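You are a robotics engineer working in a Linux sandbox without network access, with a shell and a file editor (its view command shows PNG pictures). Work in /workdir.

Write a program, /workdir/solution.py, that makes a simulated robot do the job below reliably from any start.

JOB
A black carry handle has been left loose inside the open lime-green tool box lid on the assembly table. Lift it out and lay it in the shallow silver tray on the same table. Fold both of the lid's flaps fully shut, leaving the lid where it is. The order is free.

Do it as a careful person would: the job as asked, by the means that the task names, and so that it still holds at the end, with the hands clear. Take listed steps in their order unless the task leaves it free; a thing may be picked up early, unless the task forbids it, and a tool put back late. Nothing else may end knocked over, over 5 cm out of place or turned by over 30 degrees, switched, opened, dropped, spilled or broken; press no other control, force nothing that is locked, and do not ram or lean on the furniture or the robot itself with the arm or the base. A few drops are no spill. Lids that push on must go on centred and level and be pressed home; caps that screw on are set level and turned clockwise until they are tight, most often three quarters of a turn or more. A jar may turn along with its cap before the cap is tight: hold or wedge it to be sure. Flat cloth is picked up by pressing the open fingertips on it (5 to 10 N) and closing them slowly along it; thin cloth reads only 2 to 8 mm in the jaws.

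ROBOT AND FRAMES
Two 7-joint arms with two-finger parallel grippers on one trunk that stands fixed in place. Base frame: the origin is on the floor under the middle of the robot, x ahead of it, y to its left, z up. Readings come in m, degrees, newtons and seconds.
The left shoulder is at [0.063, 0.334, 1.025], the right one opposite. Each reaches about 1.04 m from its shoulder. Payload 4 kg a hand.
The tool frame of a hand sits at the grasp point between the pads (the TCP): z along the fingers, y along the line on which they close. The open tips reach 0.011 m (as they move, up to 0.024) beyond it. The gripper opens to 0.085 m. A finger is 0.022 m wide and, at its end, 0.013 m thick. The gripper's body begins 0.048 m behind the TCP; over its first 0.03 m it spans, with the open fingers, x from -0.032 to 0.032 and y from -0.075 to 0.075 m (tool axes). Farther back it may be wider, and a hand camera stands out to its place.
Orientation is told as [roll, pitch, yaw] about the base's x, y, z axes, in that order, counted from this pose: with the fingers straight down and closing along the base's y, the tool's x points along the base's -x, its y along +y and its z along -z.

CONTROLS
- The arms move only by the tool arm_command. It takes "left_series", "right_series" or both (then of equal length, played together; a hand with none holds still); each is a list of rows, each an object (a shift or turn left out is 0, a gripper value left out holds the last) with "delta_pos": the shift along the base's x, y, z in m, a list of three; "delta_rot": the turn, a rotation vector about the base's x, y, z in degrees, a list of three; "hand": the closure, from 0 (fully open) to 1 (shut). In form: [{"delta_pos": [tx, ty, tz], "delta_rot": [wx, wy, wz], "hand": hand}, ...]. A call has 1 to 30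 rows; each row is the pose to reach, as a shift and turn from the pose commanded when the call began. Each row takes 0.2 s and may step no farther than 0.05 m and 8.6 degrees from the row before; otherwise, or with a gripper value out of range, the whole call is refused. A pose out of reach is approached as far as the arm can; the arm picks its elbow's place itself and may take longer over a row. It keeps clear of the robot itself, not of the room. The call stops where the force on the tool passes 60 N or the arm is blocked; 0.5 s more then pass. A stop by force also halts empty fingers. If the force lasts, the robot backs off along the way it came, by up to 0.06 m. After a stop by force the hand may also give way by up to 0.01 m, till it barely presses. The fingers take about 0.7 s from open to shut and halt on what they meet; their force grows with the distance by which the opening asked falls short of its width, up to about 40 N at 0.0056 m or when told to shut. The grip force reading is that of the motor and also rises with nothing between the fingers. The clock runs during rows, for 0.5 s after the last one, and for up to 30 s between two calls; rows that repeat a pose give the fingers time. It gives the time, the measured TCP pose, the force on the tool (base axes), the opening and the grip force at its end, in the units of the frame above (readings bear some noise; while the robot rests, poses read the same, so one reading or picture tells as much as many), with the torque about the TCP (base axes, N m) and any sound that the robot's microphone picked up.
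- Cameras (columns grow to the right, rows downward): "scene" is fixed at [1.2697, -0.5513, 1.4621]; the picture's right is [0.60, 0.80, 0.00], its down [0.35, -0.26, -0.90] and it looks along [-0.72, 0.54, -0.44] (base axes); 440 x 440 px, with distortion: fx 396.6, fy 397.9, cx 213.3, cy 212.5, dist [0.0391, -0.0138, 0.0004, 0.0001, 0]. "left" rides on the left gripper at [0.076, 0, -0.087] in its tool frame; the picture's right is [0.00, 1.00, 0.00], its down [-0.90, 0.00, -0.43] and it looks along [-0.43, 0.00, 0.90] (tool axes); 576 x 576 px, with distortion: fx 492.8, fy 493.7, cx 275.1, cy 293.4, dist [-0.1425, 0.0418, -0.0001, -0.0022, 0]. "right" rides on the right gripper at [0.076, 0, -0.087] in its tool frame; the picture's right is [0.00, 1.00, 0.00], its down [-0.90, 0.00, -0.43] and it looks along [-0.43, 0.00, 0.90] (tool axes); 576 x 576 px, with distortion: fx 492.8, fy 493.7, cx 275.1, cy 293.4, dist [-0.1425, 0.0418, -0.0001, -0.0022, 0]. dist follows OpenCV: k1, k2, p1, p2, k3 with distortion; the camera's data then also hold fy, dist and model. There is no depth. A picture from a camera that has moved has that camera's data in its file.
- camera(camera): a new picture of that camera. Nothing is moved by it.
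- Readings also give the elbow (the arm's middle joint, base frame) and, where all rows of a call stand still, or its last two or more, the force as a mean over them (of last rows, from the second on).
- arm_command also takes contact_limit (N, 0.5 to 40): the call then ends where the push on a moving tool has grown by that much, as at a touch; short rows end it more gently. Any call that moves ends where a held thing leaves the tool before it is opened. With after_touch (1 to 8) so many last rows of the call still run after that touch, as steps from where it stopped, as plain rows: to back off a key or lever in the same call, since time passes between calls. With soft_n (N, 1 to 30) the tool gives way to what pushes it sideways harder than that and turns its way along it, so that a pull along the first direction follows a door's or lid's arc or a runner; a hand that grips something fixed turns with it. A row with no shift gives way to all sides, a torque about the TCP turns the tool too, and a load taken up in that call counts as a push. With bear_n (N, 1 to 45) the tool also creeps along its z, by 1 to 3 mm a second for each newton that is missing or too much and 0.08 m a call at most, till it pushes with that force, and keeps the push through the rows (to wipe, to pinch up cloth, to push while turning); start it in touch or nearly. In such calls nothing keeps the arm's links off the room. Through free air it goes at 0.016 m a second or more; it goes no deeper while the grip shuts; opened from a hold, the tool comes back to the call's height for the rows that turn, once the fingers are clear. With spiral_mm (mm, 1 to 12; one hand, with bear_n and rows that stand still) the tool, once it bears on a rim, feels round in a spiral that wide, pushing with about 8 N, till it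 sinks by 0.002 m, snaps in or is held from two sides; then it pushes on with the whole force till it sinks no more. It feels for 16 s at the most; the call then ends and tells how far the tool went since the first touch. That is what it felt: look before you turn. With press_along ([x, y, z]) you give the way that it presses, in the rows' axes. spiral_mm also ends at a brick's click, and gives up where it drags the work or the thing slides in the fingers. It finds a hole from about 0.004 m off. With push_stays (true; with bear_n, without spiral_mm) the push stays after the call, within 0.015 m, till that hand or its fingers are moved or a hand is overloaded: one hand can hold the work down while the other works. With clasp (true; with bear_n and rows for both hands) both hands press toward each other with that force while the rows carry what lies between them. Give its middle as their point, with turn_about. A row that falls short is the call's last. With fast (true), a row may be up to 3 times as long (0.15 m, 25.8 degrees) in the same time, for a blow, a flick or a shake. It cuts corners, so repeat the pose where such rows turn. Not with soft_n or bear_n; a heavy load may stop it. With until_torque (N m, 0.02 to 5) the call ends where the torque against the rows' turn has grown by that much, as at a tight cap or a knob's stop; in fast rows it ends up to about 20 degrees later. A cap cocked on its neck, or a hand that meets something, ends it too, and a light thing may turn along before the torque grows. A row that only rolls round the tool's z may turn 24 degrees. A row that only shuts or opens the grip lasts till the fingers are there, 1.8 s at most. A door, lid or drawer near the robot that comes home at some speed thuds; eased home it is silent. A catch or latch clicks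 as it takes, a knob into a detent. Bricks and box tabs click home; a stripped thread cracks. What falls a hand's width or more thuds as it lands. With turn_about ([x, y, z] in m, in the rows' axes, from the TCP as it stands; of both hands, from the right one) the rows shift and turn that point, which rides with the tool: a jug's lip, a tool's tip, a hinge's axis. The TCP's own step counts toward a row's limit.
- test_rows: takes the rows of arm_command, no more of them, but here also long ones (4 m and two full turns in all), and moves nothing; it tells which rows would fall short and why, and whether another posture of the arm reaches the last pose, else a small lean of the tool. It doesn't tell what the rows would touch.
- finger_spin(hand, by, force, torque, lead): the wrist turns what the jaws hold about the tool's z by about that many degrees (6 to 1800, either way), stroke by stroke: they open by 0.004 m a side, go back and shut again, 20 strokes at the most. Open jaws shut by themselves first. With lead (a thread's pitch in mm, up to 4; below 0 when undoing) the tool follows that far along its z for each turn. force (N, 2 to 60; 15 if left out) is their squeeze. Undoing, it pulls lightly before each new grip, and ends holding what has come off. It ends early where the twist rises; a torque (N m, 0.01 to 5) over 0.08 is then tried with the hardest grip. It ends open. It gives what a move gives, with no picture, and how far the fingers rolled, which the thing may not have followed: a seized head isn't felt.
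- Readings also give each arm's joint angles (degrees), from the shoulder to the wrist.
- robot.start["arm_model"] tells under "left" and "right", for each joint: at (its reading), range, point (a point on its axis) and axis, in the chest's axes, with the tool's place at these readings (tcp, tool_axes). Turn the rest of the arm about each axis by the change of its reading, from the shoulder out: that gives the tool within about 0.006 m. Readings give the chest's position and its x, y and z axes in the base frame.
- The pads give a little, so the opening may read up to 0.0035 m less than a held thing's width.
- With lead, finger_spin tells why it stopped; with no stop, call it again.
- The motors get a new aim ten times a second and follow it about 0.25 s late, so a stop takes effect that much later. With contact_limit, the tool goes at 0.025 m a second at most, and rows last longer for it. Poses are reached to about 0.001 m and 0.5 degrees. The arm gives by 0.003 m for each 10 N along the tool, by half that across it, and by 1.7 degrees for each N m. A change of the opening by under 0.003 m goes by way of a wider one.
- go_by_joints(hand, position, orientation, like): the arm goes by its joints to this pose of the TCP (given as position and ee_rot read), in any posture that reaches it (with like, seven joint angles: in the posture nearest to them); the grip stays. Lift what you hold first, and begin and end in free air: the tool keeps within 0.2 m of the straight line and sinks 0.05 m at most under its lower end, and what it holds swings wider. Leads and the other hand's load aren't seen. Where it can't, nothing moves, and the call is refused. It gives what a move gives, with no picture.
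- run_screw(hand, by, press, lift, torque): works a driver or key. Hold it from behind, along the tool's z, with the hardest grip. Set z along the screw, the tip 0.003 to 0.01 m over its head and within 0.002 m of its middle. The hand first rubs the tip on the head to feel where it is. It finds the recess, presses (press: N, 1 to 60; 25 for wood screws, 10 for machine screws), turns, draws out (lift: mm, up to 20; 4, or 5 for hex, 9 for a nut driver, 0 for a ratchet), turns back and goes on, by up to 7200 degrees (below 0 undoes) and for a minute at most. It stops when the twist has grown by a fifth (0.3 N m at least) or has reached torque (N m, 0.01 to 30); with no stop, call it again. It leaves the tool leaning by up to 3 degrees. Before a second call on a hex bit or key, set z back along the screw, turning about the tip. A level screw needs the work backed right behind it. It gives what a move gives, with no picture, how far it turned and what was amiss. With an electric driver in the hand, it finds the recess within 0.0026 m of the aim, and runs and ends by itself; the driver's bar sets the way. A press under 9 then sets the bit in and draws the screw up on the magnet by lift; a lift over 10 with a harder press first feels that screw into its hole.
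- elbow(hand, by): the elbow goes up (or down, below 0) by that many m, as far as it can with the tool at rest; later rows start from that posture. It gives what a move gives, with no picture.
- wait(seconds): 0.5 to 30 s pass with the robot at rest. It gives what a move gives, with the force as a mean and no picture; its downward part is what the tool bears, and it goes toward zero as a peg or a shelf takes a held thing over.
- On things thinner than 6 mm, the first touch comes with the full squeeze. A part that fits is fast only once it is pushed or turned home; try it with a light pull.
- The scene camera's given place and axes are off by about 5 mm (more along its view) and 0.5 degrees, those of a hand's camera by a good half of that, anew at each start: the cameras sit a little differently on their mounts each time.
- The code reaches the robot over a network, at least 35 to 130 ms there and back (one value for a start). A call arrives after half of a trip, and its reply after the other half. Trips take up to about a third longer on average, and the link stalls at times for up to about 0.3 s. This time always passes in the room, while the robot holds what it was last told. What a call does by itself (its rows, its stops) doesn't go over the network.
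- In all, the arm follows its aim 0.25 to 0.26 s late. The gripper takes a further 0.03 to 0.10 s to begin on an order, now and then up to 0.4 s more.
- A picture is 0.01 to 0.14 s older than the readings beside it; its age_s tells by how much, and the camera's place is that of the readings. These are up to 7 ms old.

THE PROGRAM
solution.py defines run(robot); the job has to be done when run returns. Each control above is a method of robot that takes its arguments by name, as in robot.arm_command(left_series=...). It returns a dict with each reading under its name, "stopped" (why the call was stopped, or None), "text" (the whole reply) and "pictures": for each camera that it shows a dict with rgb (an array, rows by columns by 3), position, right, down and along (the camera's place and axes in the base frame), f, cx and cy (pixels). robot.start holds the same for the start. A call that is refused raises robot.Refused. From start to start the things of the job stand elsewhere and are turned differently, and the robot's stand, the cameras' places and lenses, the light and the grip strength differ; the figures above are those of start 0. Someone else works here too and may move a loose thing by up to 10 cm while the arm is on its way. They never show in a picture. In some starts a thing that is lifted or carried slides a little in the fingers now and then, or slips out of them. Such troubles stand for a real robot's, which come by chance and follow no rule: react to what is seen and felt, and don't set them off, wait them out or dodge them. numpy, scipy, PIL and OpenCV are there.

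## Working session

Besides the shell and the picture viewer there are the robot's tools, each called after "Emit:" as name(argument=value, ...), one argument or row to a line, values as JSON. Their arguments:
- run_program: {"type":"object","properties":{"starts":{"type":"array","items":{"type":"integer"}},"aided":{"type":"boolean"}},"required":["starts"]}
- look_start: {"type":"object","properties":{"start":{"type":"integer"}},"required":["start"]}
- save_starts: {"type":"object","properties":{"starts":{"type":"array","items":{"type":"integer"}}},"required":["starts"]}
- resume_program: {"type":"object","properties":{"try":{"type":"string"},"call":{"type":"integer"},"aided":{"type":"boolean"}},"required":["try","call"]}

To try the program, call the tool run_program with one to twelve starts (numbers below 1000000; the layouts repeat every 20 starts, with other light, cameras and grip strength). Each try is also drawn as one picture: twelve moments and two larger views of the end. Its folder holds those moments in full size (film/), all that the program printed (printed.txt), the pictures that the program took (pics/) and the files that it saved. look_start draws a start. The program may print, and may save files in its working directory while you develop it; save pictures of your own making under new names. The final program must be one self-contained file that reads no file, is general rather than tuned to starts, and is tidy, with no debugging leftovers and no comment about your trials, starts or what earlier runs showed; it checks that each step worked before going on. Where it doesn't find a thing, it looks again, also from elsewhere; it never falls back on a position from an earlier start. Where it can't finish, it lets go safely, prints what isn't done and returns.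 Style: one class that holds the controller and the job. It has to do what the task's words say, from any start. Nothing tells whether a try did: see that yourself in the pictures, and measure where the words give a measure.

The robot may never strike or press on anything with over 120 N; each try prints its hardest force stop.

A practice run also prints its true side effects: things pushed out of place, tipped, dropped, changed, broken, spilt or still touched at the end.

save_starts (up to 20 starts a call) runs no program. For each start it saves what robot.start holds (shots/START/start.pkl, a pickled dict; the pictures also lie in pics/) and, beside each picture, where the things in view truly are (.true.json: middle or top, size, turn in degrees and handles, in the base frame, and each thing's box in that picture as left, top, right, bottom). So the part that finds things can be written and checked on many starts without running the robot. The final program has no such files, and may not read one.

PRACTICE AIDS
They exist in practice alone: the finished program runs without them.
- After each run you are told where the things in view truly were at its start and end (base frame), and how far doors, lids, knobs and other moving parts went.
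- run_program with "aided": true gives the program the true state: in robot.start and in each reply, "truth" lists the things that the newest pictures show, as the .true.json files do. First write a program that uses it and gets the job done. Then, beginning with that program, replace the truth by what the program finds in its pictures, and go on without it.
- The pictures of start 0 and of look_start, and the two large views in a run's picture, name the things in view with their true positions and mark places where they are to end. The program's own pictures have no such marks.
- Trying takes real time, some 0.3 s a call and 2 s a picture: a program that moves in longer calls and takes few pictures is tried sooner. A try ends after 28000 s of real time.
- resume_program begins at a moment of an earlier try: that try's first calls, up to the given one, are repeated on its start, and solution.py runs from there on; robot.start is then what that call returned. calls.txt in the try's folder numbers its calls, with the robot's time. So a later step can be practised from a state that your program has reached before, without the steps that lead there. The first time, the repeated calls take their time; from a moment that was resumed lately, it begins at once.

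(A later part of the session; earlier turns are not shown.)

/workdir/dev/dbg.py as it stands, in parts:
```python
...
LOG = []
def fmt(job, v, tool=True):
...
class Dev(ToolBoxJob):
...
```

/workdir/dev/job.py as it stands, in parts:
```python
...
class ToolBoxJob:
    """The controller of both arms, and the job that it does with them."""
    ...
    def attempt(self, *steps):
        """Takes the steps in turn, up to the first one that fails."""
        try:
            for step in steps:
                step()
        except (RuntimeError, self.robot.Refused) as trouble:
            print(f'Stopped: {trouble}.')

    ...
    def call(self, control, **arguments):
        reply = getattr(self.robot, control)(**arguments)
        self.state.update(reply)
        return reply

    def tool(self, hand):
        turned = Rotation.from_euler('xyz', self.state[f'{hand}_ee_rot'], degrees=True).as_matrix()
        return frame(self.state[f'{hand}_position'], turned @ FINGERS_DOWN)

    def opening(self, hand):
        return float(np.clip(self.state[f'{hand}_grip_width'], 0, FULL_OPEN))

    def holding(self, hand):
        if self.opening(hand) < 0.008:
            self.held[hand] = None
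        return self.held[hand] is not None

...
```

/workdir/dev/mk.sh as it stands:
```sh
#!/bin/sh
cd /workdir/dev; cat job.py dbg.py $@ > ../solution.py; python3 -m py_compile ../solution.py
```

Emit:
run_program(
  starts=[117,13,8,116,120,121,122,123],
  aided=true,
)

```text
start 117: the program ran to its end; ended at 415 s after 149 calls; force stops 0; side effects: none; picture: runs/052_start117/film.png
truly, at the start (base frame, m): carry handle middle [0.64, -0.205, 0.97], turned -90.0 degrees; weighing tray top [0.74, 0.417, 0.854], turned 0.0 degrees; left flap of lid number one middle [0.703, -0.155, 1.03], turned to 91.0 degrees (shut 0.0, open 98.0); right flap of lid number one middle [0.703, -0.403, 1.03], turned to 88.0 degrees (shut 0.0, open 98.0); left closing rod middle [0.548, -0.118, 0.981], turned to -0.0 degrees (shut 0.0, open 80.0); right closing rod middle [0.548, -0.443, 0.981], turned to -0.0 degrees (shut 0.0, open 80.0); right press ram middle [0.678, 0.214, 0.948], slid to 0.0 (shut 0.0, open 0.05); tool box lid number one middle [0.702, -0.279, 0.967], turned -90.0 degrees
truly, at the end (base frame, m): carry handle middle [0.738, 0.417, 0.875], turned 90.0 degrees; weighing tray top [0.74, 0.417, 0.854], turned 0.0 degrees; left flap of lid number one middle [0.703, -0.201, 0.986], turned to -0.0 degrees (shut 0.0, open 98.0); right flap of lid number one middle [0.703, -0.36, 0.986], turned to -0.0 degrees (shut 0.0, open 98.0); right closing rod middle [0.548, -0.443, 0.981], turned to -0.0 degrees (shut 0.0, open 80.0); left closing rod middle [0.548, -0.118, 0.981], turned to -0.0 degrees (shut 0.0, open 80.0); tool box lid number one middle [0.702, -0.28, 0.967], turned -90.0 degrees; right press ram middle [0.678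, 0.214, 0.948], slid to 0.0 (shut 0.0, open 0.05)
truly, parts that move: left flap of lid number one turns from 0 (shut) to 98 (open) degrees: 91 at the start, -0 to 91.9 on the way, -0 at the end; right flap of lid number one turns from 0 (shut) to 98 (open) degrees: 88 at the start, -0 to 88 on the way, -0 at the end; left closing rod turns from 0 (shut) to 80 (open) degrees: -0 at the start, -0 to -0 on the way, -0 at the end; right closing rod turns from 0 (shut) to 80 (open) degrees: -0 at the start, -0 to -0 on the way, -0 at the end; right press ram slides from 0 (shut) to 50 (open) mm: 0 at the start, 0 to 0 on the way, 0 at the end; left press ram slides from 0 (shut) to 50 (open) mm: 0 at the start, 0 to 0 on the way, 0 at the end
Done.

start 13: the program ran to its end; ended at 238 s after 100 calls; force stops 0; side effects: none; picture: runs/052_start13/film.png
truly, at the start (base frame, m): carry handle middle [0.69, -0.255, 0.97], turned -90.0 degrees; left flap of lid number one middle [0.753, -0.205, 1.03], turned to 91.0 degrees (shut 0.0, open 98.0); right flap of lid number one middle [0.753, -0.453, 1.03], turned to 88.0 degrees (shut 0.0, open 98.0); left closing rod middle [0.598, -0.168, 0.981], turned to -0.0 degrees (shut 0.0, open 80.0); right closing rod middle [0.598, -0.493, 0.981], turned to -0.0 degrees (shut 0.0, open 80.0); right press ram middle [0.728, 0.164, 0.948], slid to 0.0 (shut 0.0, open 0.05)
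truly, at the end (base frame, m): carry handle middle [0.56, 0.513, 0.875], turned -129.0 degrees; weighing tray top [0.559, 0.51, 0.854], turned 141.0 degrees; left flap of lid number one middle [0.753, -0.25, 0.986], turned to -0.0 degrees (shut 0.0, open 98.0); right flap of lid number one middle [0.754, -0.409, 0.986], turned to -0.0 degrees (shut 0.0, open 98.0); left closing rod middle [0.598, -0.168, 0.981], turned to -0.0 degrees (shut 0.0, open 80.0); right closing rod middle [0.598, -0.493, 0.981], turned to -0.0 degrees (shut 0.0, open 80.0); tool box lid number one middle [0.752, -0.329, 0.967], turned -90.0 degrees; weighing tray middle [0.559, 0.51, 0.858], turned 141.0 degrees
truly, parts that move: left flap of lid number one turns from 0 (shut) to 98 (open) degrees: 91 at the start, -0 to 91 on the way, -0 at the end; right flap of lid number one turns from 0 (shut) to 98 (open) degrees: 88 at the start, -0 to 88 on the way, -0 at the end; left closing rod turns from 0 (shut) to 80 (open) degrees: -0 at the start, -0 to -0 on the way, -0 at the end; right closing rod turns from 0 (shut) to 80 (open) degrees: -0 at the start, -0 to -0 on the way, -0 at the end; right press ram slides from 0 (shut) to 50 (open) mm: 0 at the start, 0 to 0 on the way, 0 at the end; left press ram slides from 0 (shut) to 50 (open) mm: 0 at the start, 0 to 0 on the way, 0 at the end
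Done.

start 8: the program ran to its end; ended at 390 s after 149 calls; force stops 0; side effects: none; picture: runs/052_start8/film.png
truly, at the start (base frame, m): carry handle middle [0.69, -0.255, 0.97], turned -90.0 degrees; weighing tray top [0.562, 0.349, 0.854], turned 30.0 degrees; left flap of lid number one middle [0.753, -0.205, 1.03], turned to 91.0 degrees (shut 0.0, open 98.0); right flap of lid number one middle [0.753, -0.453, 1.03], turned to 88.0 degrees (shut 0.0, open 98.0); left closing rod middle [0.598, -0.167, 0.981], turned to -0.0 degrees (shut 0.0, open 80.0); right closing rod middle [0.598, -0.493, 0.981], turned to -0.0 degrees (shut 0.0, open 80.0); right press ram middle [0.728, 0.164, 0.948], slid to 0.0 (shut 0.0, open 0.05)
truly, at the end (base frame, m): carry handle middle [0.561, 0.347, 0.875], turned 120.0 degrees; weighing tray top [0.562, 0.349, 0.854], turned 30.0 degrees; left flap of lid number one middle [0.753, -0.251, 0.986], turned to -0.0 degrees (shut 0.0, open 98.0); right flap of lid number one middle [0.753, -0.41, 0.986], turned to -0.0 degrees (shut 0.0, open 98.0); left closing rod middle [0.598, -0.167, 0.981], turned to -0.0 degrees (shut 0.0, open 80.0); right closing rod middle [0.598, -0.493, 0.981], turned to -0.0 degrees (shut 0.0, open 80.0); tool box lid number one middle [0.752, -0.329, 0.967], turned -90.0 degrees; weighing tray middle [0.562, 0.349, 0.858], turned 30.0 degrees
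truly, parts that move: left flap of lid number one turns from 0 (shut) to 98 (open) degrees: 91 at the start, -0 to 92 on the way, -0 at the end; right flap of lid number one turns from 0 (shut) to 98 (open) degrees: 88 at the start, -0 to 88 on the way, -0 at the end; left closing rod turns from 0 (shut) to 80 (open) degrees: -0 at the start, -0 to -0 on the way, -0 at the end; right closing rod turns from 0 (shut) to 80 (open) degrees: -0 at the start, -0 to -0 on the way, -0 at the end; right press ram slides from 0 (shut) to 50 (open) mm: 0 at the start, 0 to 0 on the way, 0 at the end; left press ram slides from 0 (shut) to 50 (open) mm: 0 at the start, 0 to 0 on the way, 0 at the end
Done.

start 116: the program ran to its end; ended at 419 s after 167 calls; force stops 0; side effects: none; picture: runs/052_start116/film.png
truly, at the start (base frame, m): carry handle middle [0.64, -0.255, 0.97], turned -90.0 degrees; left flap of lid number one middle [0.703, -0.205, 1.03], turned to 91.0 degrees (shut 0.0, open 98.0); right flap of lid number one middle [0.703, -0.453, 1.03], turned to 88.0 degrees (shut 0.0, open 98.0); left closing rod middle [0.548, -0.168, 0.981], turned to -0.0 degrees (shut 0.0, open 80.0); right closing rod middle [0.548, -0.493, 0.981], turned to -0.0 degrees (shut 0.0, open 80.0); right press ram middle [0.678, 0.164, 0.948], slid to 0.0 (shut 0.0, open 0.05); tool box lid number one middle [0.702, -0.329, 0.967], turned -90.0 degrees
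truly, at the end (base frame, m): carry handle middle [0.669, 0.528, 0.868], turned 83.0 degrees; weighing tray top [0.67, 0.557, 0.854], turned 172.0 degrees; left flap of lid number one middle [0.703, -0.25, 0.986], turned to -0.0 degrees (shut 0.0, open 98.0); right flap of lid number one middle [0.703, -0.409, 0.986], turned to -0.0 degrees (shut 0.0, open 98.0); left closing rod middle [0.548, -0.168, 0.981], turned to -0.0 degrees (shut 0.0, open 80.0); right closing rod middle [0.548, -0.493, 0.981], turned to -0.0 degrees (shut 0.0, open 80.0); tool box lid number one middle [0.702, -0.329, 0.967], turned -90.0 degrees
truly, parts that move: left flap of lid number one turns from 0 (shut) to 98 (open) degrees: 91 at the start, -0 to 98 on the way, -0 at the end; right flap of lid number one turns from 0 (shut) to 98 (open) degrees: 88 at the start, -0 to 88 on the way, -0 at the end; left closing rod turns from 0 (shut) to 80 (open) degrees: -0 at the start, -0 to -0 on the way, -0 at the end; right closing rod turns from 0 (shut) to 80 (open) degrees: -0 at the start, -0 to -0 on the way, -0 at the end; right press ram slides from 0 (shut) to 50 (open) mm: 0 at the start, 0 to 0 on the way, 0 at the end; left press ram slides from 0 (shut) to 50 (open) mm: 0 at the start, 0 to 0 on the way, 0 at the end
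Done.

start 120: the program ran to its end; ended at 242 s after 98 calls; force stops 0; side effects: none; picture: runs/052_start120/film.png
truly, at the start (base frame, m): carry handle middle [0.64, -0.205, 0.97], turned -90.0 degrees; left flap of lid number one middle [0.703, -0.155, 1.03], turned to 91.0 degrees (shut 0.0, open 98.0); right flap of lid number one middle [0.703, -0.403, 1.03], turned to 88.0 degrees (shut 0.0, open 98.0); left closing rod middle [0.548, -0.118, 0.981], turned to -0.0 degrees (shut 0.0, open 80.0); right closing rod middle [0.548, -0.443, 0.981], turned to -0.0 degrees (shut 0.0, open 80.0); right press ram middle [0.678, 0.214, 0.948], slid to 0.0 (shut 0.0, open 0.05); tool box lid number one middle [0.702, -0.279, 0.967], turned -90.0 degrees
truly, at the end (base frame, m): carry handle middle [0.623, 0.576, 0.875], turned -117.0 degrees; weighing tray top [0.624, 0.587, 0.854], turned -27.0 degrees; left flap of lid number one middle [0.703, -0.2, 0.986], turned to -0.0 degrees (shut 0.0, open 98.0); right flap of lid number one middle [0.703, -0.359, 0.986], turned to -0.0 degrees (shut 0.0, open 98.0); right closing rod middle [0.548, -0.443, 0.981], turned to -0.0 degrees (shut 0.0, open 80.0); left closing rod middle [0.548, -0.118, 0.981], turned to -0.0 degrees (shut 0.0, open 80.0); tool box lid number one middle [0.702, -0.279, 0.967], turned -90.0 degrees; right press ram middle [0.678, 0.214, 0.948], slid to 0.0 (shut 0.0, open 0.05)
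truly, parts that move: left flap of lid number one turns from 0 (shut) to 98 (open) degrees: 91 at the start, -0 to 91 on the way, -0 at the end; right flap of lid number one turns from 0 (shut) to 98 (open) degrees: 88 at the start, -0 to 88 on the way, -0 at the end; left closing rod turns from 0 (shut) to 80 (open) degrees: -0 at the start, -0 to -0 on the way, -0 at the end; right closing rod turns from 0 (shut) to 80 (open) degrees: -0 at the start, -0 to -0 on the way, -0 at the end; right press ram slides from 0 (shut) to 50 (open) mm: 0 at the start, 0 to 0 on the way, 0 at the end; left press ram slides from 0 (shut) to 50 (open) mm: 0 at the start, 0 to 0 on the way, 0 at the end
Done.

start 121: the program ran to its end; ended at 238 s after 100 calls; force stops 0; side effects: none; picture: runs/052_start121/film.png
truly, at the start (base frame, m): carry handle middle [0.632, -0.205, 0.97], turned -90.0 degrees; left flap of lid number one middle [0.695, -0.155, 1.03], turned to 91.0 degrees (shut 0.0, open 98.0); right flap of lid number one middle [0.695, -0.403, 1.03], turned to 88.0 degrees (shut 0.0, open 98.0); right closing rod middle [0.548, -0.443, 0.981], turned to -0.0 degrees (shut 0.0, open 80.0); left closing rod middle [0.548, -0.118, 0.981], turned to -0.0 degrees (shut 0.0, open 80.0); right press ram middle [0.678, 0.214, 0.948], slid to 0.0 (shut 0.0, open 0.05); tool box lid number one middle [0.694, -0.279, 0.967], turned -90.0 degrees
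truly, at the end (base frame, m): carry handle middle [0.475, 0.462, 0.875], turned -66.0 degrees; weighing tray top [0.474, 0.46, 0.854], turned 24.0 degrees; left flap of lid number one middle [0.696, -0.2, 0.986], turned to -0.0 degrees (shut 0.0, open 98.0); right flap of lid number one middle [0.696, -0.359, 0.986], turned to -0.0 degrees (shut 0.0, open 98.0); right closing rod middle [0.548, -0.443, 0.981], turned to -0.0 degrees (shut 0.0, open 80.0); left closing rod middle [0.548, -0.118, 0.981], turned to -0.0 degrees (shut 0.0, open 80.0); tool box lid number one middle [0.694, -0.279, 0.967], turned -90.0 degrees; weighing tray middle [0.474, 0.46, 0.858], turned 24.0 degrees; right press ram middle [0.678, 0.214, 0.948], slid to 0.0 (shut 0.0, open 0.05)
truly, parts that move: left flap of lid number one turns from 0 (shut) to 98 (open) degrees: 91 at the start, -0 to 91 on the way, -0 at the end; right flap of lid number one turns from 0 (shut) to 98 (open) degrees: 88 at the start, -0 to 88 on the way, -0 at the end; right closing rod turns from 0 (shut) to 80 (open) degrees: -0 at the start, -0 to -0 on the way, -0 at the end; left closing rod turns from 0 (shut) to 80 (open) degrees: -0 at the start, -0 to -0 on the way, -0 at the end; right press ram slides from 0 (shut) to 50 (open) mm: 0 at the start, 0 to 0 on the way, 0 at the end; left press ram slides from 0 (shut) to 50 (open) mm: 0 at the start, 0 to 0 on the way, 0 at the end
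Done.

start 122: the program ran to its end; ended at 289 s after 112 calls; force stops 0; side effects: none; picture: runs/052_start122/film.png
truly, at the start (base frame, m): carry handle middle [0.65, -0.155, 0.97], turned -90.0 degrees; weighing tray top [0.417, 0.401, 0.854], turned -165.0 degrees; left flap of lid number one middle [0.713, -0.105, 1.03], turned to 91.0 degrees (shut 0.0, open 98.0); right flap of lid number one middle [0.713, -0.353, 1.03], turned to 88.0 degrees (shut 0.0, open 98.0); left closing rod middle [0.548, -0.068, 0.981], turned to -0.0 degrees (shut 0.0, open 80.0); right closing rod middle [0.548, -0.393, 0.981], turned to -0.0 degrees (shut 0.0, open 80.0); right press ram middle [0.678, 0.264, 0.948], slid to 0.0 (shut 0.0, open 0.05); tool box lid number one middle [0.712, -0.229, 0.967], turned -90.0 degrees
truly, at the end (base frame, m): carry handle middle [0.416, 0.402, 0.875], turned -75.0 degrees; weighing tray top [0.417, 0.401, 0.854], turned -165.0 degrees; left flap of lid number one middle [0.713, -0.15, 0.986], turned to -0.0 degrees (shut 0.0, open 98.0); right flap of lid number one middle [0.713, -0.309, 0.986], turned to -0.0 degrees (shut 0.0, open 98.0); right closing rod middle [0.548, -0.393, 0.981], turned to -0.0 degrees (shut 0.0, open 80.0); left closing rod middle [0.548, -0.068, 0.981], turned to -0.0 degrees (shut 0.0, open 80.0); tool box lid number one middle [0.711, -0.229, 0.967], turned -90.0 degrees; weighing tray middle [0.417, 0.401, 0.858], turned -165.0 degrees; right press ram middle [0.678, 0.264, 0.948], slid to 0.0 (shut 0.0, open 0.05)
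truly, parts that move: left flap of lid number one turns from 0 (shut) to 98 (open) degrees: 91 at the start, -0 to 92.9 on the way, -0 at the end; right flap of lid number one turns from 0 (shut) to 98 (open) degrees: 88 at the start, -0 to 88 on the way, -0 at the end; left closing rod turns from 0 (shut) to 80 (open) degrees: -0 at the start, -0 to -0 on the way, -0 at the end; right closing rod turns from 0 (shut) to 80 (open) degrees: -0 at the start, -0 to -0 on the way, -0 at the end; right press ram slides from 0 (shut) to 50 (open) mm: 0 at the start, 0 to 0 on the way, 0 at the end; left press ram slides from 0 (shut) to 50 (open) mm: 0 at the start, 0 to 0 on the way, 0 at the end
Done.

start 123: the program ran to its end; ended at 246 s after 100 calls; force stops 0; side effects: none; picture: runs/052_start123/film.png
truly, at the start (base frame, m): carry handle middle [0.69, -0.255, 0.97], turned -90.0 degrees; weighing tray top [0.796, 0.527, 0.854], turned 142.0 degrees; left flap of lid number one middle [0.753, -0.205, 1.03], turned to 91.0 degrees (shut 0.0, open 98.0); right flap of lid number one middle [0.753, -0.453, 1.03], turned to 88.0 degrees (shut 0.0, open 98.0); left closing rod middle [0.598, -0.167, 0.981], turned to -0.0 degrees (shut 0.0, open 80.0); right closing rod middle [0.598, -0.493, 0.981], turned to -0.0 degrees (shut 0.0, open 80.0); right press ram middle [0.728, 0.164, 0.948], slid to 0.0 (shut 0.0, open 0.05)
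truly, at the end (base frame, m): carry handle middle [0.791, 0.524, 0.875], turned -128.0 degrees; weighing tray top [0.796, 0.527, 0.854], turned 142.0 degrees; left flap of lid number one middle [0.754, -0.251, 0.986], turned to -0.0 degrees (shut 0.0, open 98.0); right flap of lid number one middle [0.754, -0.41, 0.986], turned to -0.0 degrees (shut 0.0, open 98.0); left closing rod middle [0.598, -0.167, 0.981], turned to -0.0 degrees (shut 0.0, open 80.0); right closing rod middle [0.598, -0.493, 0.981], turned to -0.0 degrees (shut 0.0, open 80.0); tool box lid number one middle [0.752, -0.33, 0.967], turned -90.0 degrees
truly, parts that move: left flap of lid number one turns from 0 (shut) to 98 (open) degrees: 91 at the start, -0 to 91 on the way, -0 at the end; right flap of lid number one turns from 0 (shut) to 98 (open) degrees: 88 at the start, -0 to 88 on the way, -0 at the end; left closing rod turns from 0 (shut) to 80 (open) degrees: -0 at the start, -0 to -0 on the way, -0 at the end; right closing rod turns from 0 (shut) to 80 (open) degrees: -0 at the start, -0 to -0 on the way, -0 at the end; right press ram slides from 0 (shut) to 50 (open) mm: 0 at the start, 0 to 0 on the way, 0 at the end; left press ram slides from 0 (shut) to 50 (open) mm: 0 at the start, 0 to 0 on the way, 0 at the end
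Done.
```

```bash
cd /workdir; for s in 117 8 116; do echo == $s; ./lg 052 $s; done
```

```text
== 117
#11 v3 find_lid [ 0.6999 -0.28  ] -0.01 (90.520,87.922) TRUE [ 0.702 -0.28 ] 91.0 88.0
#16 v5 find_tray P[0.0398,0.6964,0.854,0.0,0.0,-1.0] TRUE [0.0399,0.697,0.858] yaw 0.0 tilt 0
#21 v7 find_handle -> P[-0.0607,0.0749,0.97,0,0,-0.0] q=0.80 TRUE [-0.0599,0.075,0.97] yaw -90.0 tilt 0
#21 v7 plan_transfer -> {hand=right grasp=T[-0.061,0.07,0.991,0,0,20] o=0.038 w=0.029 grip_cost=6.393 place=T[-0.16,0.306,0.892,0,0,20] to_tray=False cost=21.393} 
#24 v8 confirm_handle q=0.17 TRUE [-0.0729,0.102,0.97] yaw -90.0 tilt 0
#24 v8 pick -> False 
#29 v10 find_lid [ 0.7002 -0.2803] 0.05 (90.566,87.803) TRUE [ 0.702 -0.28 ] 91.0 88.0
#33 v12 find_handle -> P[-0.0739,0.1027,0.9705,0.1,0,-0.2] q=0.82 TRUE [-0.0729,0.102,0.97] yaw -90.0 tilt 0
#33 v12 plan_transfer 
better_places n=5 best=16.0
#33 v12 tow -> False 
   #39 t=91.4 right stop=F T[-0.074,0.098,1.017,-90,0,14] F=[0.5,0.9,0.7]
#43 v13 drag -> True 
#43 v13 shift_clear -> True 
#48 v15 find_lid [ 0.6994 -0.28  ] 0.01 (90.581,87.827) TRUE [ 0.702 -0.28 ] 91.1 87.9
#52 v17 find_handle -> P[-0.0775,0.0662,0.97,0,0.1,-0.3] q=0.79 TRUE [-0.0769,0.066,0.97] yaw -90.0 tilt 0
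#52 v17 plan_transfer -> {hand=right grasp=T[-0.077,0.067,0.987,0,0,8] o=0.037 w=0.028 grip_cost=4.672 place=T[-0.16,0.311,0.888,0,0,8] to_tray=False cost=19.700} 
   #63 t=155.9 right stop=the held thing left th ['heard: thud'] T[-0.161,0.311,0.932,0,0,8] F=[0.3,0.3,0.5]
#63 v19 travel(right,T[-0.16,0.311,0.933,0,0,8]) -> False 
#63 v19 deliver -> [0.539,0.03,0.87] 
#66 v20 find_tray P[0.0405,0.6971,0.854,0.0,0.0,0.0] TRUE [0.0399,0.697,0.858] yaw 0.0 tilt 0
#70 v22 find_handle -> P[-0.174,0.3377,0.8711,-180.0,0.0,49.8] q=0.64 TRUE [-0.173,0.338,0.871] yaw 140.0 tilt 180
#70 v22 plan_transfer -> {hand=left grasp=T[-0.224,0.278,0.892,-40,5,-6] o=0.039 w=0.027 grip_cost=10.142 place=T[-0.037,0.697,0.896,-90,8,0] to_tray=True cost=10.142}  [10s]
better_places n=0 best=99.0 [15s]
#70 v22 shift_clear -> False  [15s]
#80 v24 pick -> False 
#84 v25 find_tray P[0.0401,0.6967,0.854,0.0,0.0,0.0] TRUE [0.0399,0.697,0.858] yaw 0.0 tilt 0
#88 v27 find_handle -> P[-0.1731,0.3381,0.8711,-180.0,0,50.0] q=0.64 TRUE [-0.173,0.337,0.871] yaw 140.0 tilt 180
#88 v27 plan_transfer -> {hand=left grasp=T[-0.194,0.313,0.881,50,-5,6] o=0.050 w=0.026 grip_cost=10.190 place=T[0.007,0.697,0.885,0,-8,0] to_tray=True cost=10.203} 
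better_places n=0 best=99.0 [13s]
#88 v27 shift_clear -> False  [13s]
   #104 t=308.6 left stop=F T[0.006,0.697,0.909,0,-8,0] F=[0.3,-0.9,-0.4]
#106 v29 deliver -> [0.737,0.416,0.874] 
#109 v30 find_tray P[0.0398,0.6969,0.854,0.0,0.0,0.0] TRUE [0.0399,0.697,0.858] yaw 0.0 tilt 0
#113 v32 find_handle -> P[0.0387,0.6976,0.875,-180.0,0,-0.2] q=0.71 TRUE [0.0379,0.697,0.875] yaw 90.0 tilt 180
#119 v34 find_lid [ 0.7    -0.2797] 0.02 (91.559,87.872) TRUE [ 0.702 -0.28 ] 91.9 87.9
   #125 t=358.4 right stop=None ['heard: thud'] T[-0.004,0.03,1.015,0,-12,33] F=[0.9,0.3,-1.0]
#135 v36 find_lid [ 0.6996 -0.2786] -0.04 (0.000,88.244) TRUE [ 0.702 -0.28 ] -0.0 87.9
end t=415.4 calls=149 undone=[] cpu=131
== 8
#11 v3 find_lid [ 0.7507 -0.3296] 0.04 (90.761,87.775) TRUE [ 0.752 -0.33 ] 91.0 88.0
#16 v5 find_tray P[-0.1886,0.679,0.854,0.0,0.0,30.0] TRUE [-0.1882,0.6788,0.858] yaw 30.0 tilt 0
#21 v7 find_handle -> P[-0.0611,0.0748,0.9701,0.1,0.0,-0.2] q=0.81 TRUE [-0.0606,0.0747,0.97] yaw -90.0 tilt 0
#21 v7 plan_transfer -> {hand=right grasp=T[-0.061,0.07,0.991,0,0,20] o=0.038 w=0.029 grip_cost=6.897 place=T[-0.16,0.306,0.892,0,0,20] to_tray=False cost=21.897} 
#24 v8 confirm_handle q=0.10 TRUE [-0.0486,0.1027,0.97] yaw -89.0 tilt 0
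#24 v8 pick -> False 
#29 v10 find_lid [ 0.7509 -0.3296] 0.01 (90.748,87.942) TRUE [ 0.752 -0.33 ] 91.0 88.0
#33 v12 find_handle -> P[-0.05,0.1031,0.9734,1.9,-0.3,0.9] q=0.65 TRUE [-0.0486,0.1027,0.97] yaw -89.0 tilt 0
#33 v12 plan_transfer 
better_places n=7 best=17.9
#33 v12 tow -> False 
   #39 t=84.4 right stop=F T[-0.05,0.098,1.017,91,1,15] F=[-0.3,-0.2,0.7]
#42 v13 drag -> True 
#42 v13 shift_clear -> True 
#47 v15 find_lid [ 0.751  -0.3294] -0.02 (90.952,87.794) TRUE [ 0.752 -0.33 ] 91.0 88.0
#51 v17 find_handle -> P[-0.0682,0.0858,0.97,0.1,0.2,0.8] q=0.88 TRUE [-0.0676,0.0847,0.97] yaw -89.0 tilt 0
#51 v17 plan_transfer -> {hand=right grasp=T[-0.068,0.078,0.997,1,0,28] o=0.041 w=0.029 grip_cost=12.990 place=T[-0.16,0.305,0.9,0,0,23] to_tray=False cost=28.381} 
better_places n=0 best=99.0
#51 v17 shift_clear -> False 
   #60 t=141.8 right stop=the held thing left th ['heard: thud'] T[-0.16,0.266,1.035,0,-7,23] F=[0.4,-0.7,-0.9]
#60 v19 travel(right,T[-0.16,0.305,0.945,0,0,23]) -> False 
#60 v19 deliver -> [0.595,-0.059,0.87] 
#63 v20 find_tray P[-0.188,0.6781,0.854,0.0,0.0,30.0] TRUE [-0.1882,0.6788,0.858] yaw 30.0 tilt 0
#67 v22 find_handle -> P[-0.1582,0.3605,0.871,-179.9,0,38.5] q=0.77 TRUE [-0.1584,0.3597,0.871] yaw 128.0 tilt 180
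#67 v22 plan_transfer -> {hand=left grasp=T[-0.219,0.309,0.896,-51,2,9] o=0.049 w=0.025 grip_cost=9.155 place=T[-0.12,0.72,0.9,120,-1,-9] to_tray=True cost=9.155}  [11s]
way_out 3
#83 v24 travel(left,T[-0.12,0.72,0.945,120,-1,-9]) -> False 
#83 v24 deliver -> [0.563,0.348,0.874] 
   #84 t=217.4 left stop=the held thing left th [] T[-0.119,0.72,0.945,120,-1,-9] F=[0.3,-0.2,-0.3]
#84 v24 travel(left,T[-0.217,0.678,1.14,0,-25,0]) -> False 
#84 v24 look_at(left,[0.562,0.348,0.854],0.400) 
#84 v24 track_tray -> False 
#87 v25 find_tray P[-0.1881,0.6782,0.854,0.0,0.0,30.0] TRUE [-0.1882,0.6788,0.858] yaw 30.0 tilt 0
#91 v27 find_handle -> P[-0.2724,0.727,0.8711,-180.0,0.0,24.6] q=0.74 TRUE [-0.2722,0.7278,0.871] yaw -65.0 tilt 180
#91 v27 plan_transfer -> {hand=left grasp=T[-0.347,0.693,0.897,115,-11,5] o=0.048 w=0.024 grip_cost=8.485 place=T[-0.117,0.719,0.901,-59,10,-6] to_tray=True cost=8.603} 
   #104 t=276.6 left stop=F T[-0.118,0.719,0.922,-59,10,-6] F=[0.4,0.7,0.4]
#106 v29 deliver -> [0.569,0.352,0.874] 
#109 v30 find_tray P[-0.1877,0.6785,0.854,0.0,0.0,30.0] TRUE [-0.1882,0.6788,0.858] yaw 30.0 tilt 0
#113 v32 find_handle -> P[-0.1883,0.6775,0.8752,179.8,-0.2,30.0] q=0.71 TRUE [-0.1892,0.6768,0.875] yaw 120.0 tilt 180
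#119 v34 find_lid [ 0.7508 -0.3296] 0.04 (91.809,87.738) TRUE [ 0.752 -0.33 ] 92.0 88.0
#135 v36 find_lid [ 0.7512 -0.3284] -0.02 (0.001,88.371) TRUE [ 0.752 -0.33 ] -0.0 87.9
end t=390.2 calls=149 undone=[] cpu=102
== 116
#11 v3 find_lid [ 0.7016 -0.3291] 0.11 (90.633,88.320) TRUE [ 0.702 -0.33 ] 91.0 88.0
#16 v5 find_tray P[-0.0299,0.887,0.854,0.0,0.0,172.9] TRUE [-0.0298,0.8861,0.858] yaw 172.0 tilt 0
#21 v7 find_handle -> P[-0.0608,0.0742,0.9701,0.1,0.0,-0.1] q=0.79 TRUE [-0.0614,0.0742,0.97] yaw -90.0 tilt 0
#21 v7 plan_transfer -> {hand=right grasp=T[-0.061,0.07,0.993,0,0,16] o=0.037 w=0.028 grip_cost=6.212 place=T[-0.16,0.306,0.894,0,0,16] to_tray=False cost=21.212} 
   #30 t=65.1 right stop=the held thing left th [] T[-0.062,0.057,1.033,-1,0,16] F=[0.3,-0.1,0.0]
#30 v9 travel(right,T[-0.16,0.306,0.939,0,0,16]) -> False 
#30 v9 deliver -> [0.639,-0.267,0.969] 
#35 v11 find_lid [ 0.7031 -0.3297] 0.12 (92.471,88.195) TRUE [ 0.702 -0.33 ] 92.6 88.0
#39 v13 find_handle -> P[-0.0606,0.077,0.9705,0,-0.1,-3.1] q=0.68 TRUE [-0.0614,0.0752,0.97] yaw -93.0 tilt 0
#39 v13 plan_transfer -> {hand=right grasp=T[-0.06,0.072,0.993,-3,7,20] o=0.038 w=0.029 grip_cost=7.287 place=T[-0.159,0.305,0.893,0,8,20] to_tray=False cost=22.287} 
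#42 v14 confirm_handle q=0.13 TRUE [-0.0814,0.0982,0.97] yaw -93.0 tilt 0
#42 v14 pick -> False 
#47 v16 find_lid [ 0.7028 -0.3297] 0.01 (96.629,88.322) TRUE [ 0.702 -0.33 ] 92.6 88.0
#51 v18 find_handle -> P[-0.0809,0.0993,0.9703,0.0,0.0,-2.9] q=0.81 TRUE [-0.0814,0.0982,0.97] yaw -93.0 tilt 0
#51 v18 plan_transfer 
better_places n=7 best=13.4
#51 v18 tow -> False 
   #57 t=135.6 right stop=F T[-0.081,0.094,1.015,-93,0,0] F=[-0.5,-0.2,0.0]
#61 v19 drag -> True 
#61 v19 shift_clear -> True 
#66 v21 find_lid [ 0.7036 -0.3296] 0.07 (96.567,88.119) TRUE [ 0.702 -0.33 ] 92.7 87.9
#70 v23 find_handle -> P[-0.059,0.0725,0.9703,-0.2,-0.1,176.8] q=0.74 TRUE [-0.0594,0.0722,0.97] yaw -93.0 tilt 0
#70 v23 plan_transfer -> {hand=right grasp=T[-0.059,0.069,0.99,-3,-1,12] o=0.037 w=0.028 grip_cost=4.208 place=T[-0.16,0.307,0.891,0,0,12] to_tray=False cost=19.208} 
   #78 t=193.7 right stop=the held thing left th [] T[-0.121,0.176,1.139,-1,0,12] F=[-0.4,1.4,0.0]
#78 v23 travel(right,T[-0.16,0.307,0.936,0,0,12]) -> False 
#78 v23 deliver -> [0.581,-0.15,1.018] 
#83 v25 find_lid [ 0.7028 -0.3295] 0.02 (96.480,88.124) TRUE [ 0.702 -0.33 ] 95.3 87.9
#87 v27 find_handle -> P[-0.0755,0.0829,0.9699,0.1,0.0,0.0] q=0.85 TRUE [-0.0764,0.0832,0.97] yaw -90.0 tilt 0
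#87 v27 plan_transfer -> {hand=right grasp=T[-0.076,0.077,0.996,0,0,20] o=0.038 w=0.029 grip_cost=8.663 place=T[-0.16,0.304,0.897,0,0,20] to_tray=False cost=23.663} 
   #98 t=236.7 right stop=F T[-0.16,0.304,0.897,0,0,20] F=[-0.7,-0.7,0.7]
#100 v29 deliver -> [0.542,-0.032,0.87] 
#103 v30 find_tray P[-0.0293,0.8868,0.854,0.0,0.0,172.9] TRUE [-0.0298,0.8861,0.858] yaw 172.0 tilt 0
#107 v32 find_handle -> P[-0.1602,0.3097,0.871,0,0,0.3] q=0.66 TRUE [-0.16,0.3094,0.871] yaw -90.0 tilt 0
#107 v32 plan_transfer -> {hand=left grasp=T[-0.16,0.308,0.89,0,0,16] o=0.052 w=0.028 grip_cost=2.335 place=T[-0.032,0.864,0.896,-6,-4,31] to_tray=True cost=15.085}  [10s]
   #118 t=298.9 left stop=F T[-0.031,0.863,0.893,-6,-4,31] F=[-1.3,-0.6,0.9]
#120 v34 deliver -> [0.668,0.523,0.874] 
#127 v37 find_tray P[-0.0304,0.8857,0.854,0.0,0.0,171.9] TRUE [-0.0298,0.8861,0.858] yaw 172.0 tilt 0
#131 v39 find_handle -> P[-0.03,0.8568,0.8676,89.9,0.0,-7.0] q=0.67 TRUE [-0.0309,0.8571,0.868] yaw 83.0 tilt 94
#137 v41 find_lid [ 0.7038 -0.3291] -0.09 (98.142,88.381) TRUE [ 0.702 -0.33 ] 98.0 88.0
   #143 t=358.6 right stop=None ['heard: thud'] T[-0.002,0.03,1.014,0,-12,33] F=[0.2,0.6,0.3]
#153 v43 find_lid [ 0.7037 -0.3282] -0.12 (0.000,88.505) TRUE [ 0.702 -0.329] -0.0 88.0
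end t=418.9 calls=167 undone=[] cpu=110
```

```bash
cd /workdir/dev; grep -c thud ../runs/044_*/log.txt ../runs/052_*/log.txt >/dev/null; grep -h "stop=None \['heard: thud" ../runs/044_*/log.txt ../runs/052_*/log.txt | cut -c1-140; cat > drop.py <<'EOF'

# deliberate drops (development only)
class Drops: left = 4; at = None; rng = None
_deliver = Dev.deliver
def deliver(self, plan):
    if Drops.rng is None: Drops.rng = np.random.default_rng(int(abs(self.robot.start['pictures']['left']['f']) * 1000))
    Drops.at = Drops.rng.uniform(0.03, 0.95 if plan['to_tray'] else 0.7) if Drops.left else None
    r = _deliver(self, plan); Drops.at = None
    return r
Dev.deliver = deliver
_follow = ToolBoxJob.follow
def follow(self, hand, poses, guard=None, openings=None):
    if Drops.at is not None and self.held[hand] is not None:
        pts = np.array([self.tool(hand)[:3, 3]] + [p[:3, 3] for p in poses]); d = np.cumsum(np.linalg.norm(np.diff(pts, axis=0), axis=1))
        if d[-1] > Drops.at:
            k = int(np.searchsorted(d, Drops.at)); Drops.at = None; Drops.left -= 1
            P = list(poses[:k + 2]); P += [P[-1]] * (k + 2 - len(P)); w = self.opening(hand)
            _follow(self, hand, P, None, [0.0] * k + [w + 0.014] * 2)
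            LOG.append(f'DROP {hand} at {fmt(self, P[k] @ self.held[hand], False)}')
            self.call('wait', seconds=0.5); self.call('arm_command', **{hand + '_series': [{'hand': 1}]}); self.holding(hand)
            return False
        Drops.at -= d[-1]
    return _follow(self, hand, poses, guard, openings)
Dev.follow = follow
Dev.shut_flaps_real = Dev.shut_flaps
def run_(self):
    self.attempt(self.get_ready, self.find_station, self.find_tray, self.move_handle)
    LOG.append('RESULT %s drops left %d' % ('FAIL' if 'handle' in self.undone else 'OK', Drops.left))
Dev.run = run_
EOF
./mk.sh drop.py
```

```text
   #75 t=191.0 right stop=None ['heard: thud'] T[-0.005, 0.031, 1.015, 0, -12, 33] F=[0.7, -0.5, 0.6]
   #91 t=232.1 right stop=None ['heard: thud'] T[-0.005, -0.028, 1.014, 0, -12, -33] F=[0.4, 0.7, -0.1]
   #70 t=219.8 right stop=None ['heard: thud'] T[-0.005, 0.03, 1.014, 0, -12, 33] F=[0.9, 0.0, 1.1]
   #201 t=552.1 right stop=None ['heard: thud'] T[-0.012, 0.029, 1.014, 1, -11, 33] F=[0.5, 0.0, 0.5]
   #76 t=196.8 right stop=None ['heard: thud'] T[-0.004, 0.029, 1.014, 0, -12, 33] F=[-0.5, -0.6, -0.4]
   #74 t=185.4 right stop=None ['heard: thud'] T[-0.004, 0.03, 1.014, 0, -12, 33] F=[0.0, -0.4, 0.6]
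   #90 t=227.8 right stop=None ['heard: thud'] T[-0.003, -0.029, 1.014, 0, -12, -33] F=[-0.3, -0.1, 0.4]
   #108 t=285.5 right stop=None ['heard: thud'] T[-0.003, -0.029, 1.014, 0, -12, -33] F=[0.0, -0.9, -1.0]
   #114 t=323.3 right stop=None ['heard: thud'] T[-0.004, 0.03, 1.015, 0, -12, 33] F=[-0.4, 0.0, 1.0]
   #143 t=358.6 right stop=None ['heard: thud'] T[-0.002, 0.03, 1.014, 0, -12, 33] F=[0.2, 0.6, 0.3]
   #125 t=358.4 right stop=None ['heard: thud'] T[-0.004, 0.03, 1.015, 0, -12, 33] F=[0.9, 0.3, -1.0]
   #90 t=225.1 right stop=None ['heard: thud'] T[-0.005, -0.029, 1.014, 0, -12, -33] F=[-0.4, -1.5, -0.7]
   #104 t=271.4 right stop=None ['heard: thud'] T[-0.006, -0.029, 1.015, 0, -12, -33] F=[-0.5, 0.2, 0.3]
   #76 t=179.7 right stop=None ['heard: thud'] T[-0.004, 0.029, 1.015, 0, -12, 33] F=[0.5, -0.3, 0.1]
   #92 t=220.7 right stop=None ['heard: thud'] T[-0.006, -0.029, 1.016, 0, -12, -33] F=[-1.0, -0.3, -0.1]
```

Emit:
run_program(
  starts=[124,125,126,127,128,129],
  aided=true,
)

```text
start 124: the program ran to its end; ended at 200 s after 81 calls; force stops 0; side effects: none; picture: runs/053_start124/film.png
truly, at the start (base frame, m): carry handle middle [0.69, -0.155, 0.97], turned -90.0 degrees; left flap of lid number one middle [0.753, -0.105, 1.03], turned to 91.0 degrees (shut 0.0, open 98.0); right flap of lid number one middle [0.753, -0.353, 1.03], turned to 88.0 degrees (shut 0.0, open 98.0); right closing rod middle [0.598, -0.393, 0.981], turned to -0.0 degrees (shut 0.0, open 80.0); left closing rod middle [0.598, -0.068, 0.981], turned to -0.0 degrees (shut 0.0, open 80.0)
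truly, at the end (base frame, m): carry handle middle [0.596, 0.407, 0.868], turned -68.0 degrees; weighing tray top [0.593, 0.41, 0.854], turned -158.0 degrees; left flap of lid number one middle [0.753, -0.105, 1.03], turned to 91.0 degrees (shut 0.0, open 98.0); right flap of lid number one middle [0.753, -0.353, 1.03], turned to 88.0 degrees (shut 0.0, open 98.0); weighing tray middle [0.593, 0.41, 0.858], turned -158.0 degrees; right press ram middle [0.728, 0.264, 0.948], slid to 0.0 (shut 0.0, open 0.05); right closing rod middle [0.598, -0.393, 0.981], turned to -0.0 degrees (shut 0.0, open 80.0); left press ram middle [0.745, 0.73, 0.95], slid to 0.0 (shut 0.0, open 0.05); left closing rod middle [0.598, -0.068, 0.981], turned to -0.0 degrees (shut 0.0, open 80.0); tool box lid number one middle [0.752, -0.229, 0.967], turned -90.0 degrees
truly, parts that move: left flap of lid number one turns from 0 (shut) to 98 (open) degrees: 91 at the start, 91 to 91 on the way, 91 at the end; right flap of lid number one turns from 0 (shut) to 98 (open) degrees: 88 at the start, 88 to 88 on the way, 88 at the end; right closing rod turns from 0 (shut) to 80 (open) degrees: -0 at the start, -0 to -0 on the way, -0 at the end; left closing rod turns from 0 (shut) to 80 (open) degrees: -0 at the start, -0 to -0 on the way, -0 at the end; left press ram slides from 0 (shut) to 50 (open) mm: 0 at the start, 0 to 0 on the way, 0 at the end; right press ram slides from 0 (shut) to 50 (open) mm: 0 at the start, 0 to 0 on the way, 0 at the end

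start 125: the program ran to its end; ended at 269 s after 94 calls; force stops 0; side effects: none; picture: runs/053_start125/film.png
truly, at the start (base frame, m): carry handle middle [0.69, -0.205, 0.97], turned -90.0 degrees; weighing tray top [0.672, 0.452, 0.854], turned -159.0 degrees; left flap of lid number one middle [0.753, -0.155, 1.03], turned to 91.0 degrees (shut 0.0, open 98.0); right flap of lid number one middle [0.753, -0.403, 1.03], turned to 88.0 degrees (shut 0.0, open 98.0); left closing rod middle [0.598, -0.118, 0.981], turned to -0.0 degrees (shut 0.0, open 80.0); right closing rod middle [0.598, -0.443, 0.981], turned to -0.0 degrees (shut 0.0, open 80.0); right press ram middle [0.728, 0.214, 0.948], slid to 0.0 (shut 0.0, open 0.05); tool box lid number one middle [0.752, -0.279, 0.967], turned -90.0 degrees
truly, at the end (base frame, m): carry handle middle [0.672, 0.454, 0.875], turned 111.0 degrees; weighing tray top [0.672, 0.452, 0.854], turned -159.0 degrees; left flap of lid number one middle [0.753, -0.155, 1.03], turned to 91.0 degrees (shut 0.0, open 98.0); right flap of lid number one middle [0.753, -0.403, 1.03], turned to 88.0 degrees (shut 0.0, open 98.0); weighing tray middle [0.672, 0.452, 0.858], turned -159.0 degrees; right press ram middle [0.728, 0.214, 0.948], slid to 0.0 (shut 0.0, open 0.05); left press ram middle [0.745, 0.68, 0.95], slid to 0.0 (shut 0.0, open 0.05); right closing rod middle [0.598, -0.443, 0.981], turned to -0.0 degrees (shut 0.0, open 80.0); left closing rod middle [0.598, -0.118, 0.981], turned to -0.0 degrees (shut 0.0, open 80.0); tool box lid number one middle [0.752, -0.279, 0.967], turned -90.0 degrees
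truly, parts that move: left flap of lid number one turns from 0 (shut) to 98 (open) degrees: 91 at the start, 91 to 91 on the way, 91 at the end; right flap of lid number one turns from 0 (shut) to 98 (open) degrees: 88 at the start, 88 to 88 on the way, 88 at the end; left closing rod turns from 0 (shut) to 80 (open) degrees: -0 at the start, -0 to -0 on the way, -0 at the end; right closing rod turns from 0 (shut) to 80 (open) degrees: -0 at the start, -0 to -0 on the way, -0 at the end; right press ram slides from 0 (shut) to 50 (open) mm: 0 at the start, 0 to 0 on the way, 0 at the end; left press ram slides from 0 (shut) to 50 (open) mm: 0 at the start, 0 to 0 on the way, 0 at the end

start 126: the program ran to its end; ended at 256 s after 87 calls; force stops 0; side effects: handle was dropped, not set down; picture: runs/053_start126/film.png
truly, at the start (base frame, m): carry handle middle [0.69, -0.205, 0.97], turned -90.0 degrees; weighing tray top [0.641, 0.498, 0.854], turned -101.0 degrees; left flap of lid number one middle [0.753, -0.155, 1.03], turned to 91.0 degrees (shut 0.0, open 98.0); right flap of lid number one middle [0.753, -0.403, 1.03], turned to 88.0 degrees (shut 0.0, open 98.0); right closing rod middle [0.598, -0.443, 0.981], turned to -0.0 degrees (shut 0.0, open 80.0); left closing rod middle [0.598, -0.118, 0.981], turned to -0.0 degrees (shut 0.0, open 80.0)
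truly, at the end (base frame, m): carry handle middle [0.631, 0.5, 0.868], turned -10.0 degrees; weighing tray top [0.644, 0.497, 0.854], turned -100.0 degrees; left flap of lid number one middle [0.753, -0.155, 1.03], turned to 91.0 degrees (shut 0.0, open 98.0); right flap of lid number one middle [0.753, -0.403, 1.03], turned to 88.0 degrees (shut 0.0, open 98.0); weighing tray middle [0.644, 0.497, 0.858], turned -100.0 degrees; left press ram middle [0.745, 0.68, 0.95], slid to 0.0 (shut 0.0, open 0.05); right closing rod middle [0.598, -0.443, 0.981], turned to -0.0 degrees (shut 0.0, open 80.0); left closing rod middle [0.598, -0.118, 0.981], turned to -0.0 degrees (shut 0.0, open 80.0); right press ram middle [0.728, 0.214, 0.948], slid to 0.0 (shut 0.0, open 0.05); tool box lid number one middle [0.752, -0.279, 0.967], turned -90.0 degrees
truly, parts that move: left flap of lid number one turns from 0 (shut) to 98 (open) degrees: 91 at the start, 91 to 91 on the way, 91 at the end; right flap of lid number one turns from 0 (shut) to 98 (open) degrees: 88 at the start, 88 to 88 on the way, 88 at the end; right closing rod turns from 0 (shut) to 80 (open) degrees: -0 at the start, -0 to -0 on the way, -0 at the end; left closing rod turns from 0 (shut) to 80 (open) degrees: -0 at the start, -0 to -0 on the way, -0 at the end; left press ram slides from 0 (shut) to 50 (open) mm: 0 at the start, 0 to 0 on the way, 0 at the end; right press ram slides from 0 (shut) to 50 (open) mm: 0 at the start, 0 to 0 on the way, 0 at the end

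start 127: the program ran to its end; ended at 243 s after 89 calls; force stops 0; side effects: none; picture: runs/053_start127/film.png
truly, at the start (base frame, m): carry handle middle [0.64, -0.255, 0.97], turned -90.0 degrees; weighing tray top [0.615, 0.489, 0.854], turned -116.0 degrees; left flap of lid number one middle [0.703, -0.205, 1.03], turned to 91.0 degrees (shut 0.0, open 98.0); right flap of lid number one middle [0.703, -0.453, 1.03], turned to 88.0 degrees (shut 0.0, open 98.0); left closing rod middle [0.548, -0.167, 0.981], turned to -0.0 degrees (shut 0.0, open 80.0); right press ram middle [0.678, 0.164, 0.948], slid to 0.0 (shut 0.0, open 0.05); right closing rod middle [0.548, -0.493, 0.981], turned to -0.0 degrees (shut 0.0, open 80.0)
truly, at the end (base frame, m): carry handle middle [0.614, 0.485, 0.868], turned 154.0 degrees; weighing tray top [0.615, 0.489, 0.854], turned -116.0 degrees; left flap of lid number one middle [0.703, -0.205, 1.03], turned to 91.0 degrees (shut 0.0, open 98.0); right flap of lid number one middle [0.703, -0.453, 1.03], turned to 88.0 degrees (shut 0.0, open 98.0); weighing tray middle [0.615, 0.489, 0.858], turned -116.0 degrees; left press ram middle [0.695, 0.63, 0.95], slid to 0.0 (shut 0.0, open 0.05); right press ram middle [0.678, 0.164, 0.948], slid to 0.0 (shut 0.0, open 0.05); left closing rod middle [0.548, -0.167, 0.981], turned to -0.0 degrees (shut 0.0, open 80.0); right closing rod middle [0.548, -0.493, 0.981], turned to -0.0 degrees (shut 0.0, open 80.0); tool box lid number one middle [0.702, -0.329, 0.967], turned -90.0 degrees
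truly, parts that move: left flap of lid number one turns from 0 (shut) to 98 (open) degrees: 91 at the start, 91 to 91 on the way, 91 at the end; right flap of lid number one turns from 0 (shut) to 98 (open) degrees: 88 at the start, 88 to 88 on the way, 88 at the end; left closing rod turns from 0 (shut) to 80 (open) degrees: -0 at the start, -0 to -0 on the way, -0 at the end; right press ram slides from 0 (shut) to 50 (open) mm: 0 at the start, 0 to 0 on the way, 0 at the end; right closing rod turns from 0 (shut) to 80 (open) degrees: -0 at the start, -0 to -0 on the way, -0 at the end; left press ram slides from 0 (shut) to 50 (open) mm: 0 at the start, 0 to 0 on the way, 0 at the end

start 128: the program ran to its end; ended at 345 s after 129 calls; force stops 0; side effects: none; picture: runs/053_start128/film.png
truly, at the start (base frame, m): carry handle middle [0.69, -0.255, 0.97], turned -90.0 degrees; weighing tray top [0.562, 0.349, 0.854], turned 30.0 degrees; left flap of lid number one middle [0.753, -0.205, 1.03], turned to 91.0 degrees (shut 0.0, open 98.0); right flap of lid number one middle [0.753, -0.453, 1.03], turned to 88.0 degrees (shut 0.0, open 98.0); left closing rod middle [0.598, -0.167, 0.981], turned to -0.0 degrees (shut 0.0, open 80.0); right closing rod middle [0.598, -0.493, 0.981], turned to -0.0 degrees (shut 0.0, open 80.0); right press ram middle [0.728, 0.164, 0.948], slid to 0.0 (shut 0.0, open 0.05)
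truly, at the end (base frame, m): carry handle middle [0.56, 0.348, 0.875], turned -60.0 degrees; weighing tray top [0.562, 0.349, 0.854], turned 30.0 degrees; left flap of lid number one middle [0.753, -0.204, 1.03], turned to 91.5 degrees (shut 0.0, open 98.0); right flap of lid number one middle [0.753, -0.453, 1.03], turned to 87.9 degrees (shut 0.0, open 98.0); weighing tray middle [0.562, 0.349, 0.858], turned 30.0 degrees; left closing rod middle [0.598, -0.167, 0.981], turned to -0.0 degrees (shut 0.0, open 80.0); right press ram middle [0.728, 0.164, 0.948], slid to 0.0 (shut 0.0, open 0.05); right closing rod middle [0.598, -0.493, 0.981], turned to -0.0 degrees (shut 0.0, open 80.0); tool box lid number one middle [0.752, -0.329, 0.967], turned -90.0 degrees
truly, parts that move: left flap of lid number one turns from 0 (shut) to 98 (open) degrees: 91 at the start, 91 to 91.5 on the way, 91.5 at the end; right flap of lid number one turns from 0 (shut) to 98 (open) degrees: 88 at the start, 87.9 to 88 on the way, 87.9 at the end; left closing rod turns from 0 (shut) to 80 (open) degrees: -0 at the start, -0 to -0 on the way, -0 at the end; right closing rod turns from 0 (shut) to 80 (open) degrees: -0 at the start, -0 to -0 on the way, -0 at the end; right press ram slides from 0 (shut) to 50 (open) mm: 0 at the start, 0 to 0 on the way, 0 at the end; left press ram slides from 0 (shut) to 50 (open) mm: 0 at the start, 0 to 0 on the way, 0 at the end

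start 129: the program ran to its end; ended at 311 s after 115 calls; force stops 0; side effects: none; picture: runs/053_start129/film.png
truly, at the start (base frame, m): carry handle middle [0.699, -0.255, 0.97], turned -90.0 degrees; left flap of lid number one middle [0.762, -0.205, 1.03], turned to 91.0 degrees (shut 0.0, open 98.0); right flap of lid number one middle [0.762, -0.453, 1.03], turned to 88.0 degrees (shut 0.0, open 98.0); left closing rod middle [0.598, -0.168, 0.981], turned to -0.0 degrees (shut 0.0, open 80.0); right closing rod middle [0.598, -0.493, 0.981], turned to -0.0 degrees (shut 0.0, open 80.0)
truly, at the end (base frame, m): carry handle middle [0.528, 0.507, 0.875], turned 170.0 degrees; weighing tray top [0.529, 0.512, 0.854], turned -100.0 degrees; left flap of lid number one middle [0.762, -0.205, 1.03], turned to 91.0 degrees (shut 0.0, open 98.0); right flap of lid number one middle [0.762, -0.453, 1.03], turned to 88.0 degrees (shut 0.0, open 98.0); weighing tray middle [0.529, 0.512, 0.858], turned -100.0 degrees; left press ram middle [0.745, 0.63, 0.95], slid to 0.0 (shut 0.0, open 0.05); left closing rod middle [0.598, -0.168, 0.981], turned to -0.0 degrees (shut 0.0, open 80.0); right closing rod middle [0.598, -0.493, 0.981], turned to -0.0 degrees (shut 0.0, open 80.0); right press ram middle [0.728, 0.164, 0.948], slid to 0.0 (shut 0.0, open 0.05); tool box lid number one middle [0.761, -0.329, 0.967], turned -90.0 degrees
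truly, parts that move: left flap of lid number one turns from 0 (shut) to 98 (open) degrees: 91 at the start, 91 to 91 on the way, 91 at the end; right flap of lid number one turns from 0 (shut) to 98 (open) degrees: 88 at the start, 88 to 88 on the way, 88 at the end; left closing rod turns from 0 (shut) to 80 (open) degrees: -0 at the start, -0 to -0 on the way, -0 at the end; right closing rod turns from 0 (shut) to 80 (open) degrees: -0 at the start, -0 to -0 on the way, -0 at the end; left press ram slides from 0 (shut) to 50 (open) mm: 0 at the start, 0 to 0 on the way, 0 at the end; right press ram slides from 0 (shut) to 50 (open) mm: 0 at the start, 0 to 0 on the way, 0 at the end
```

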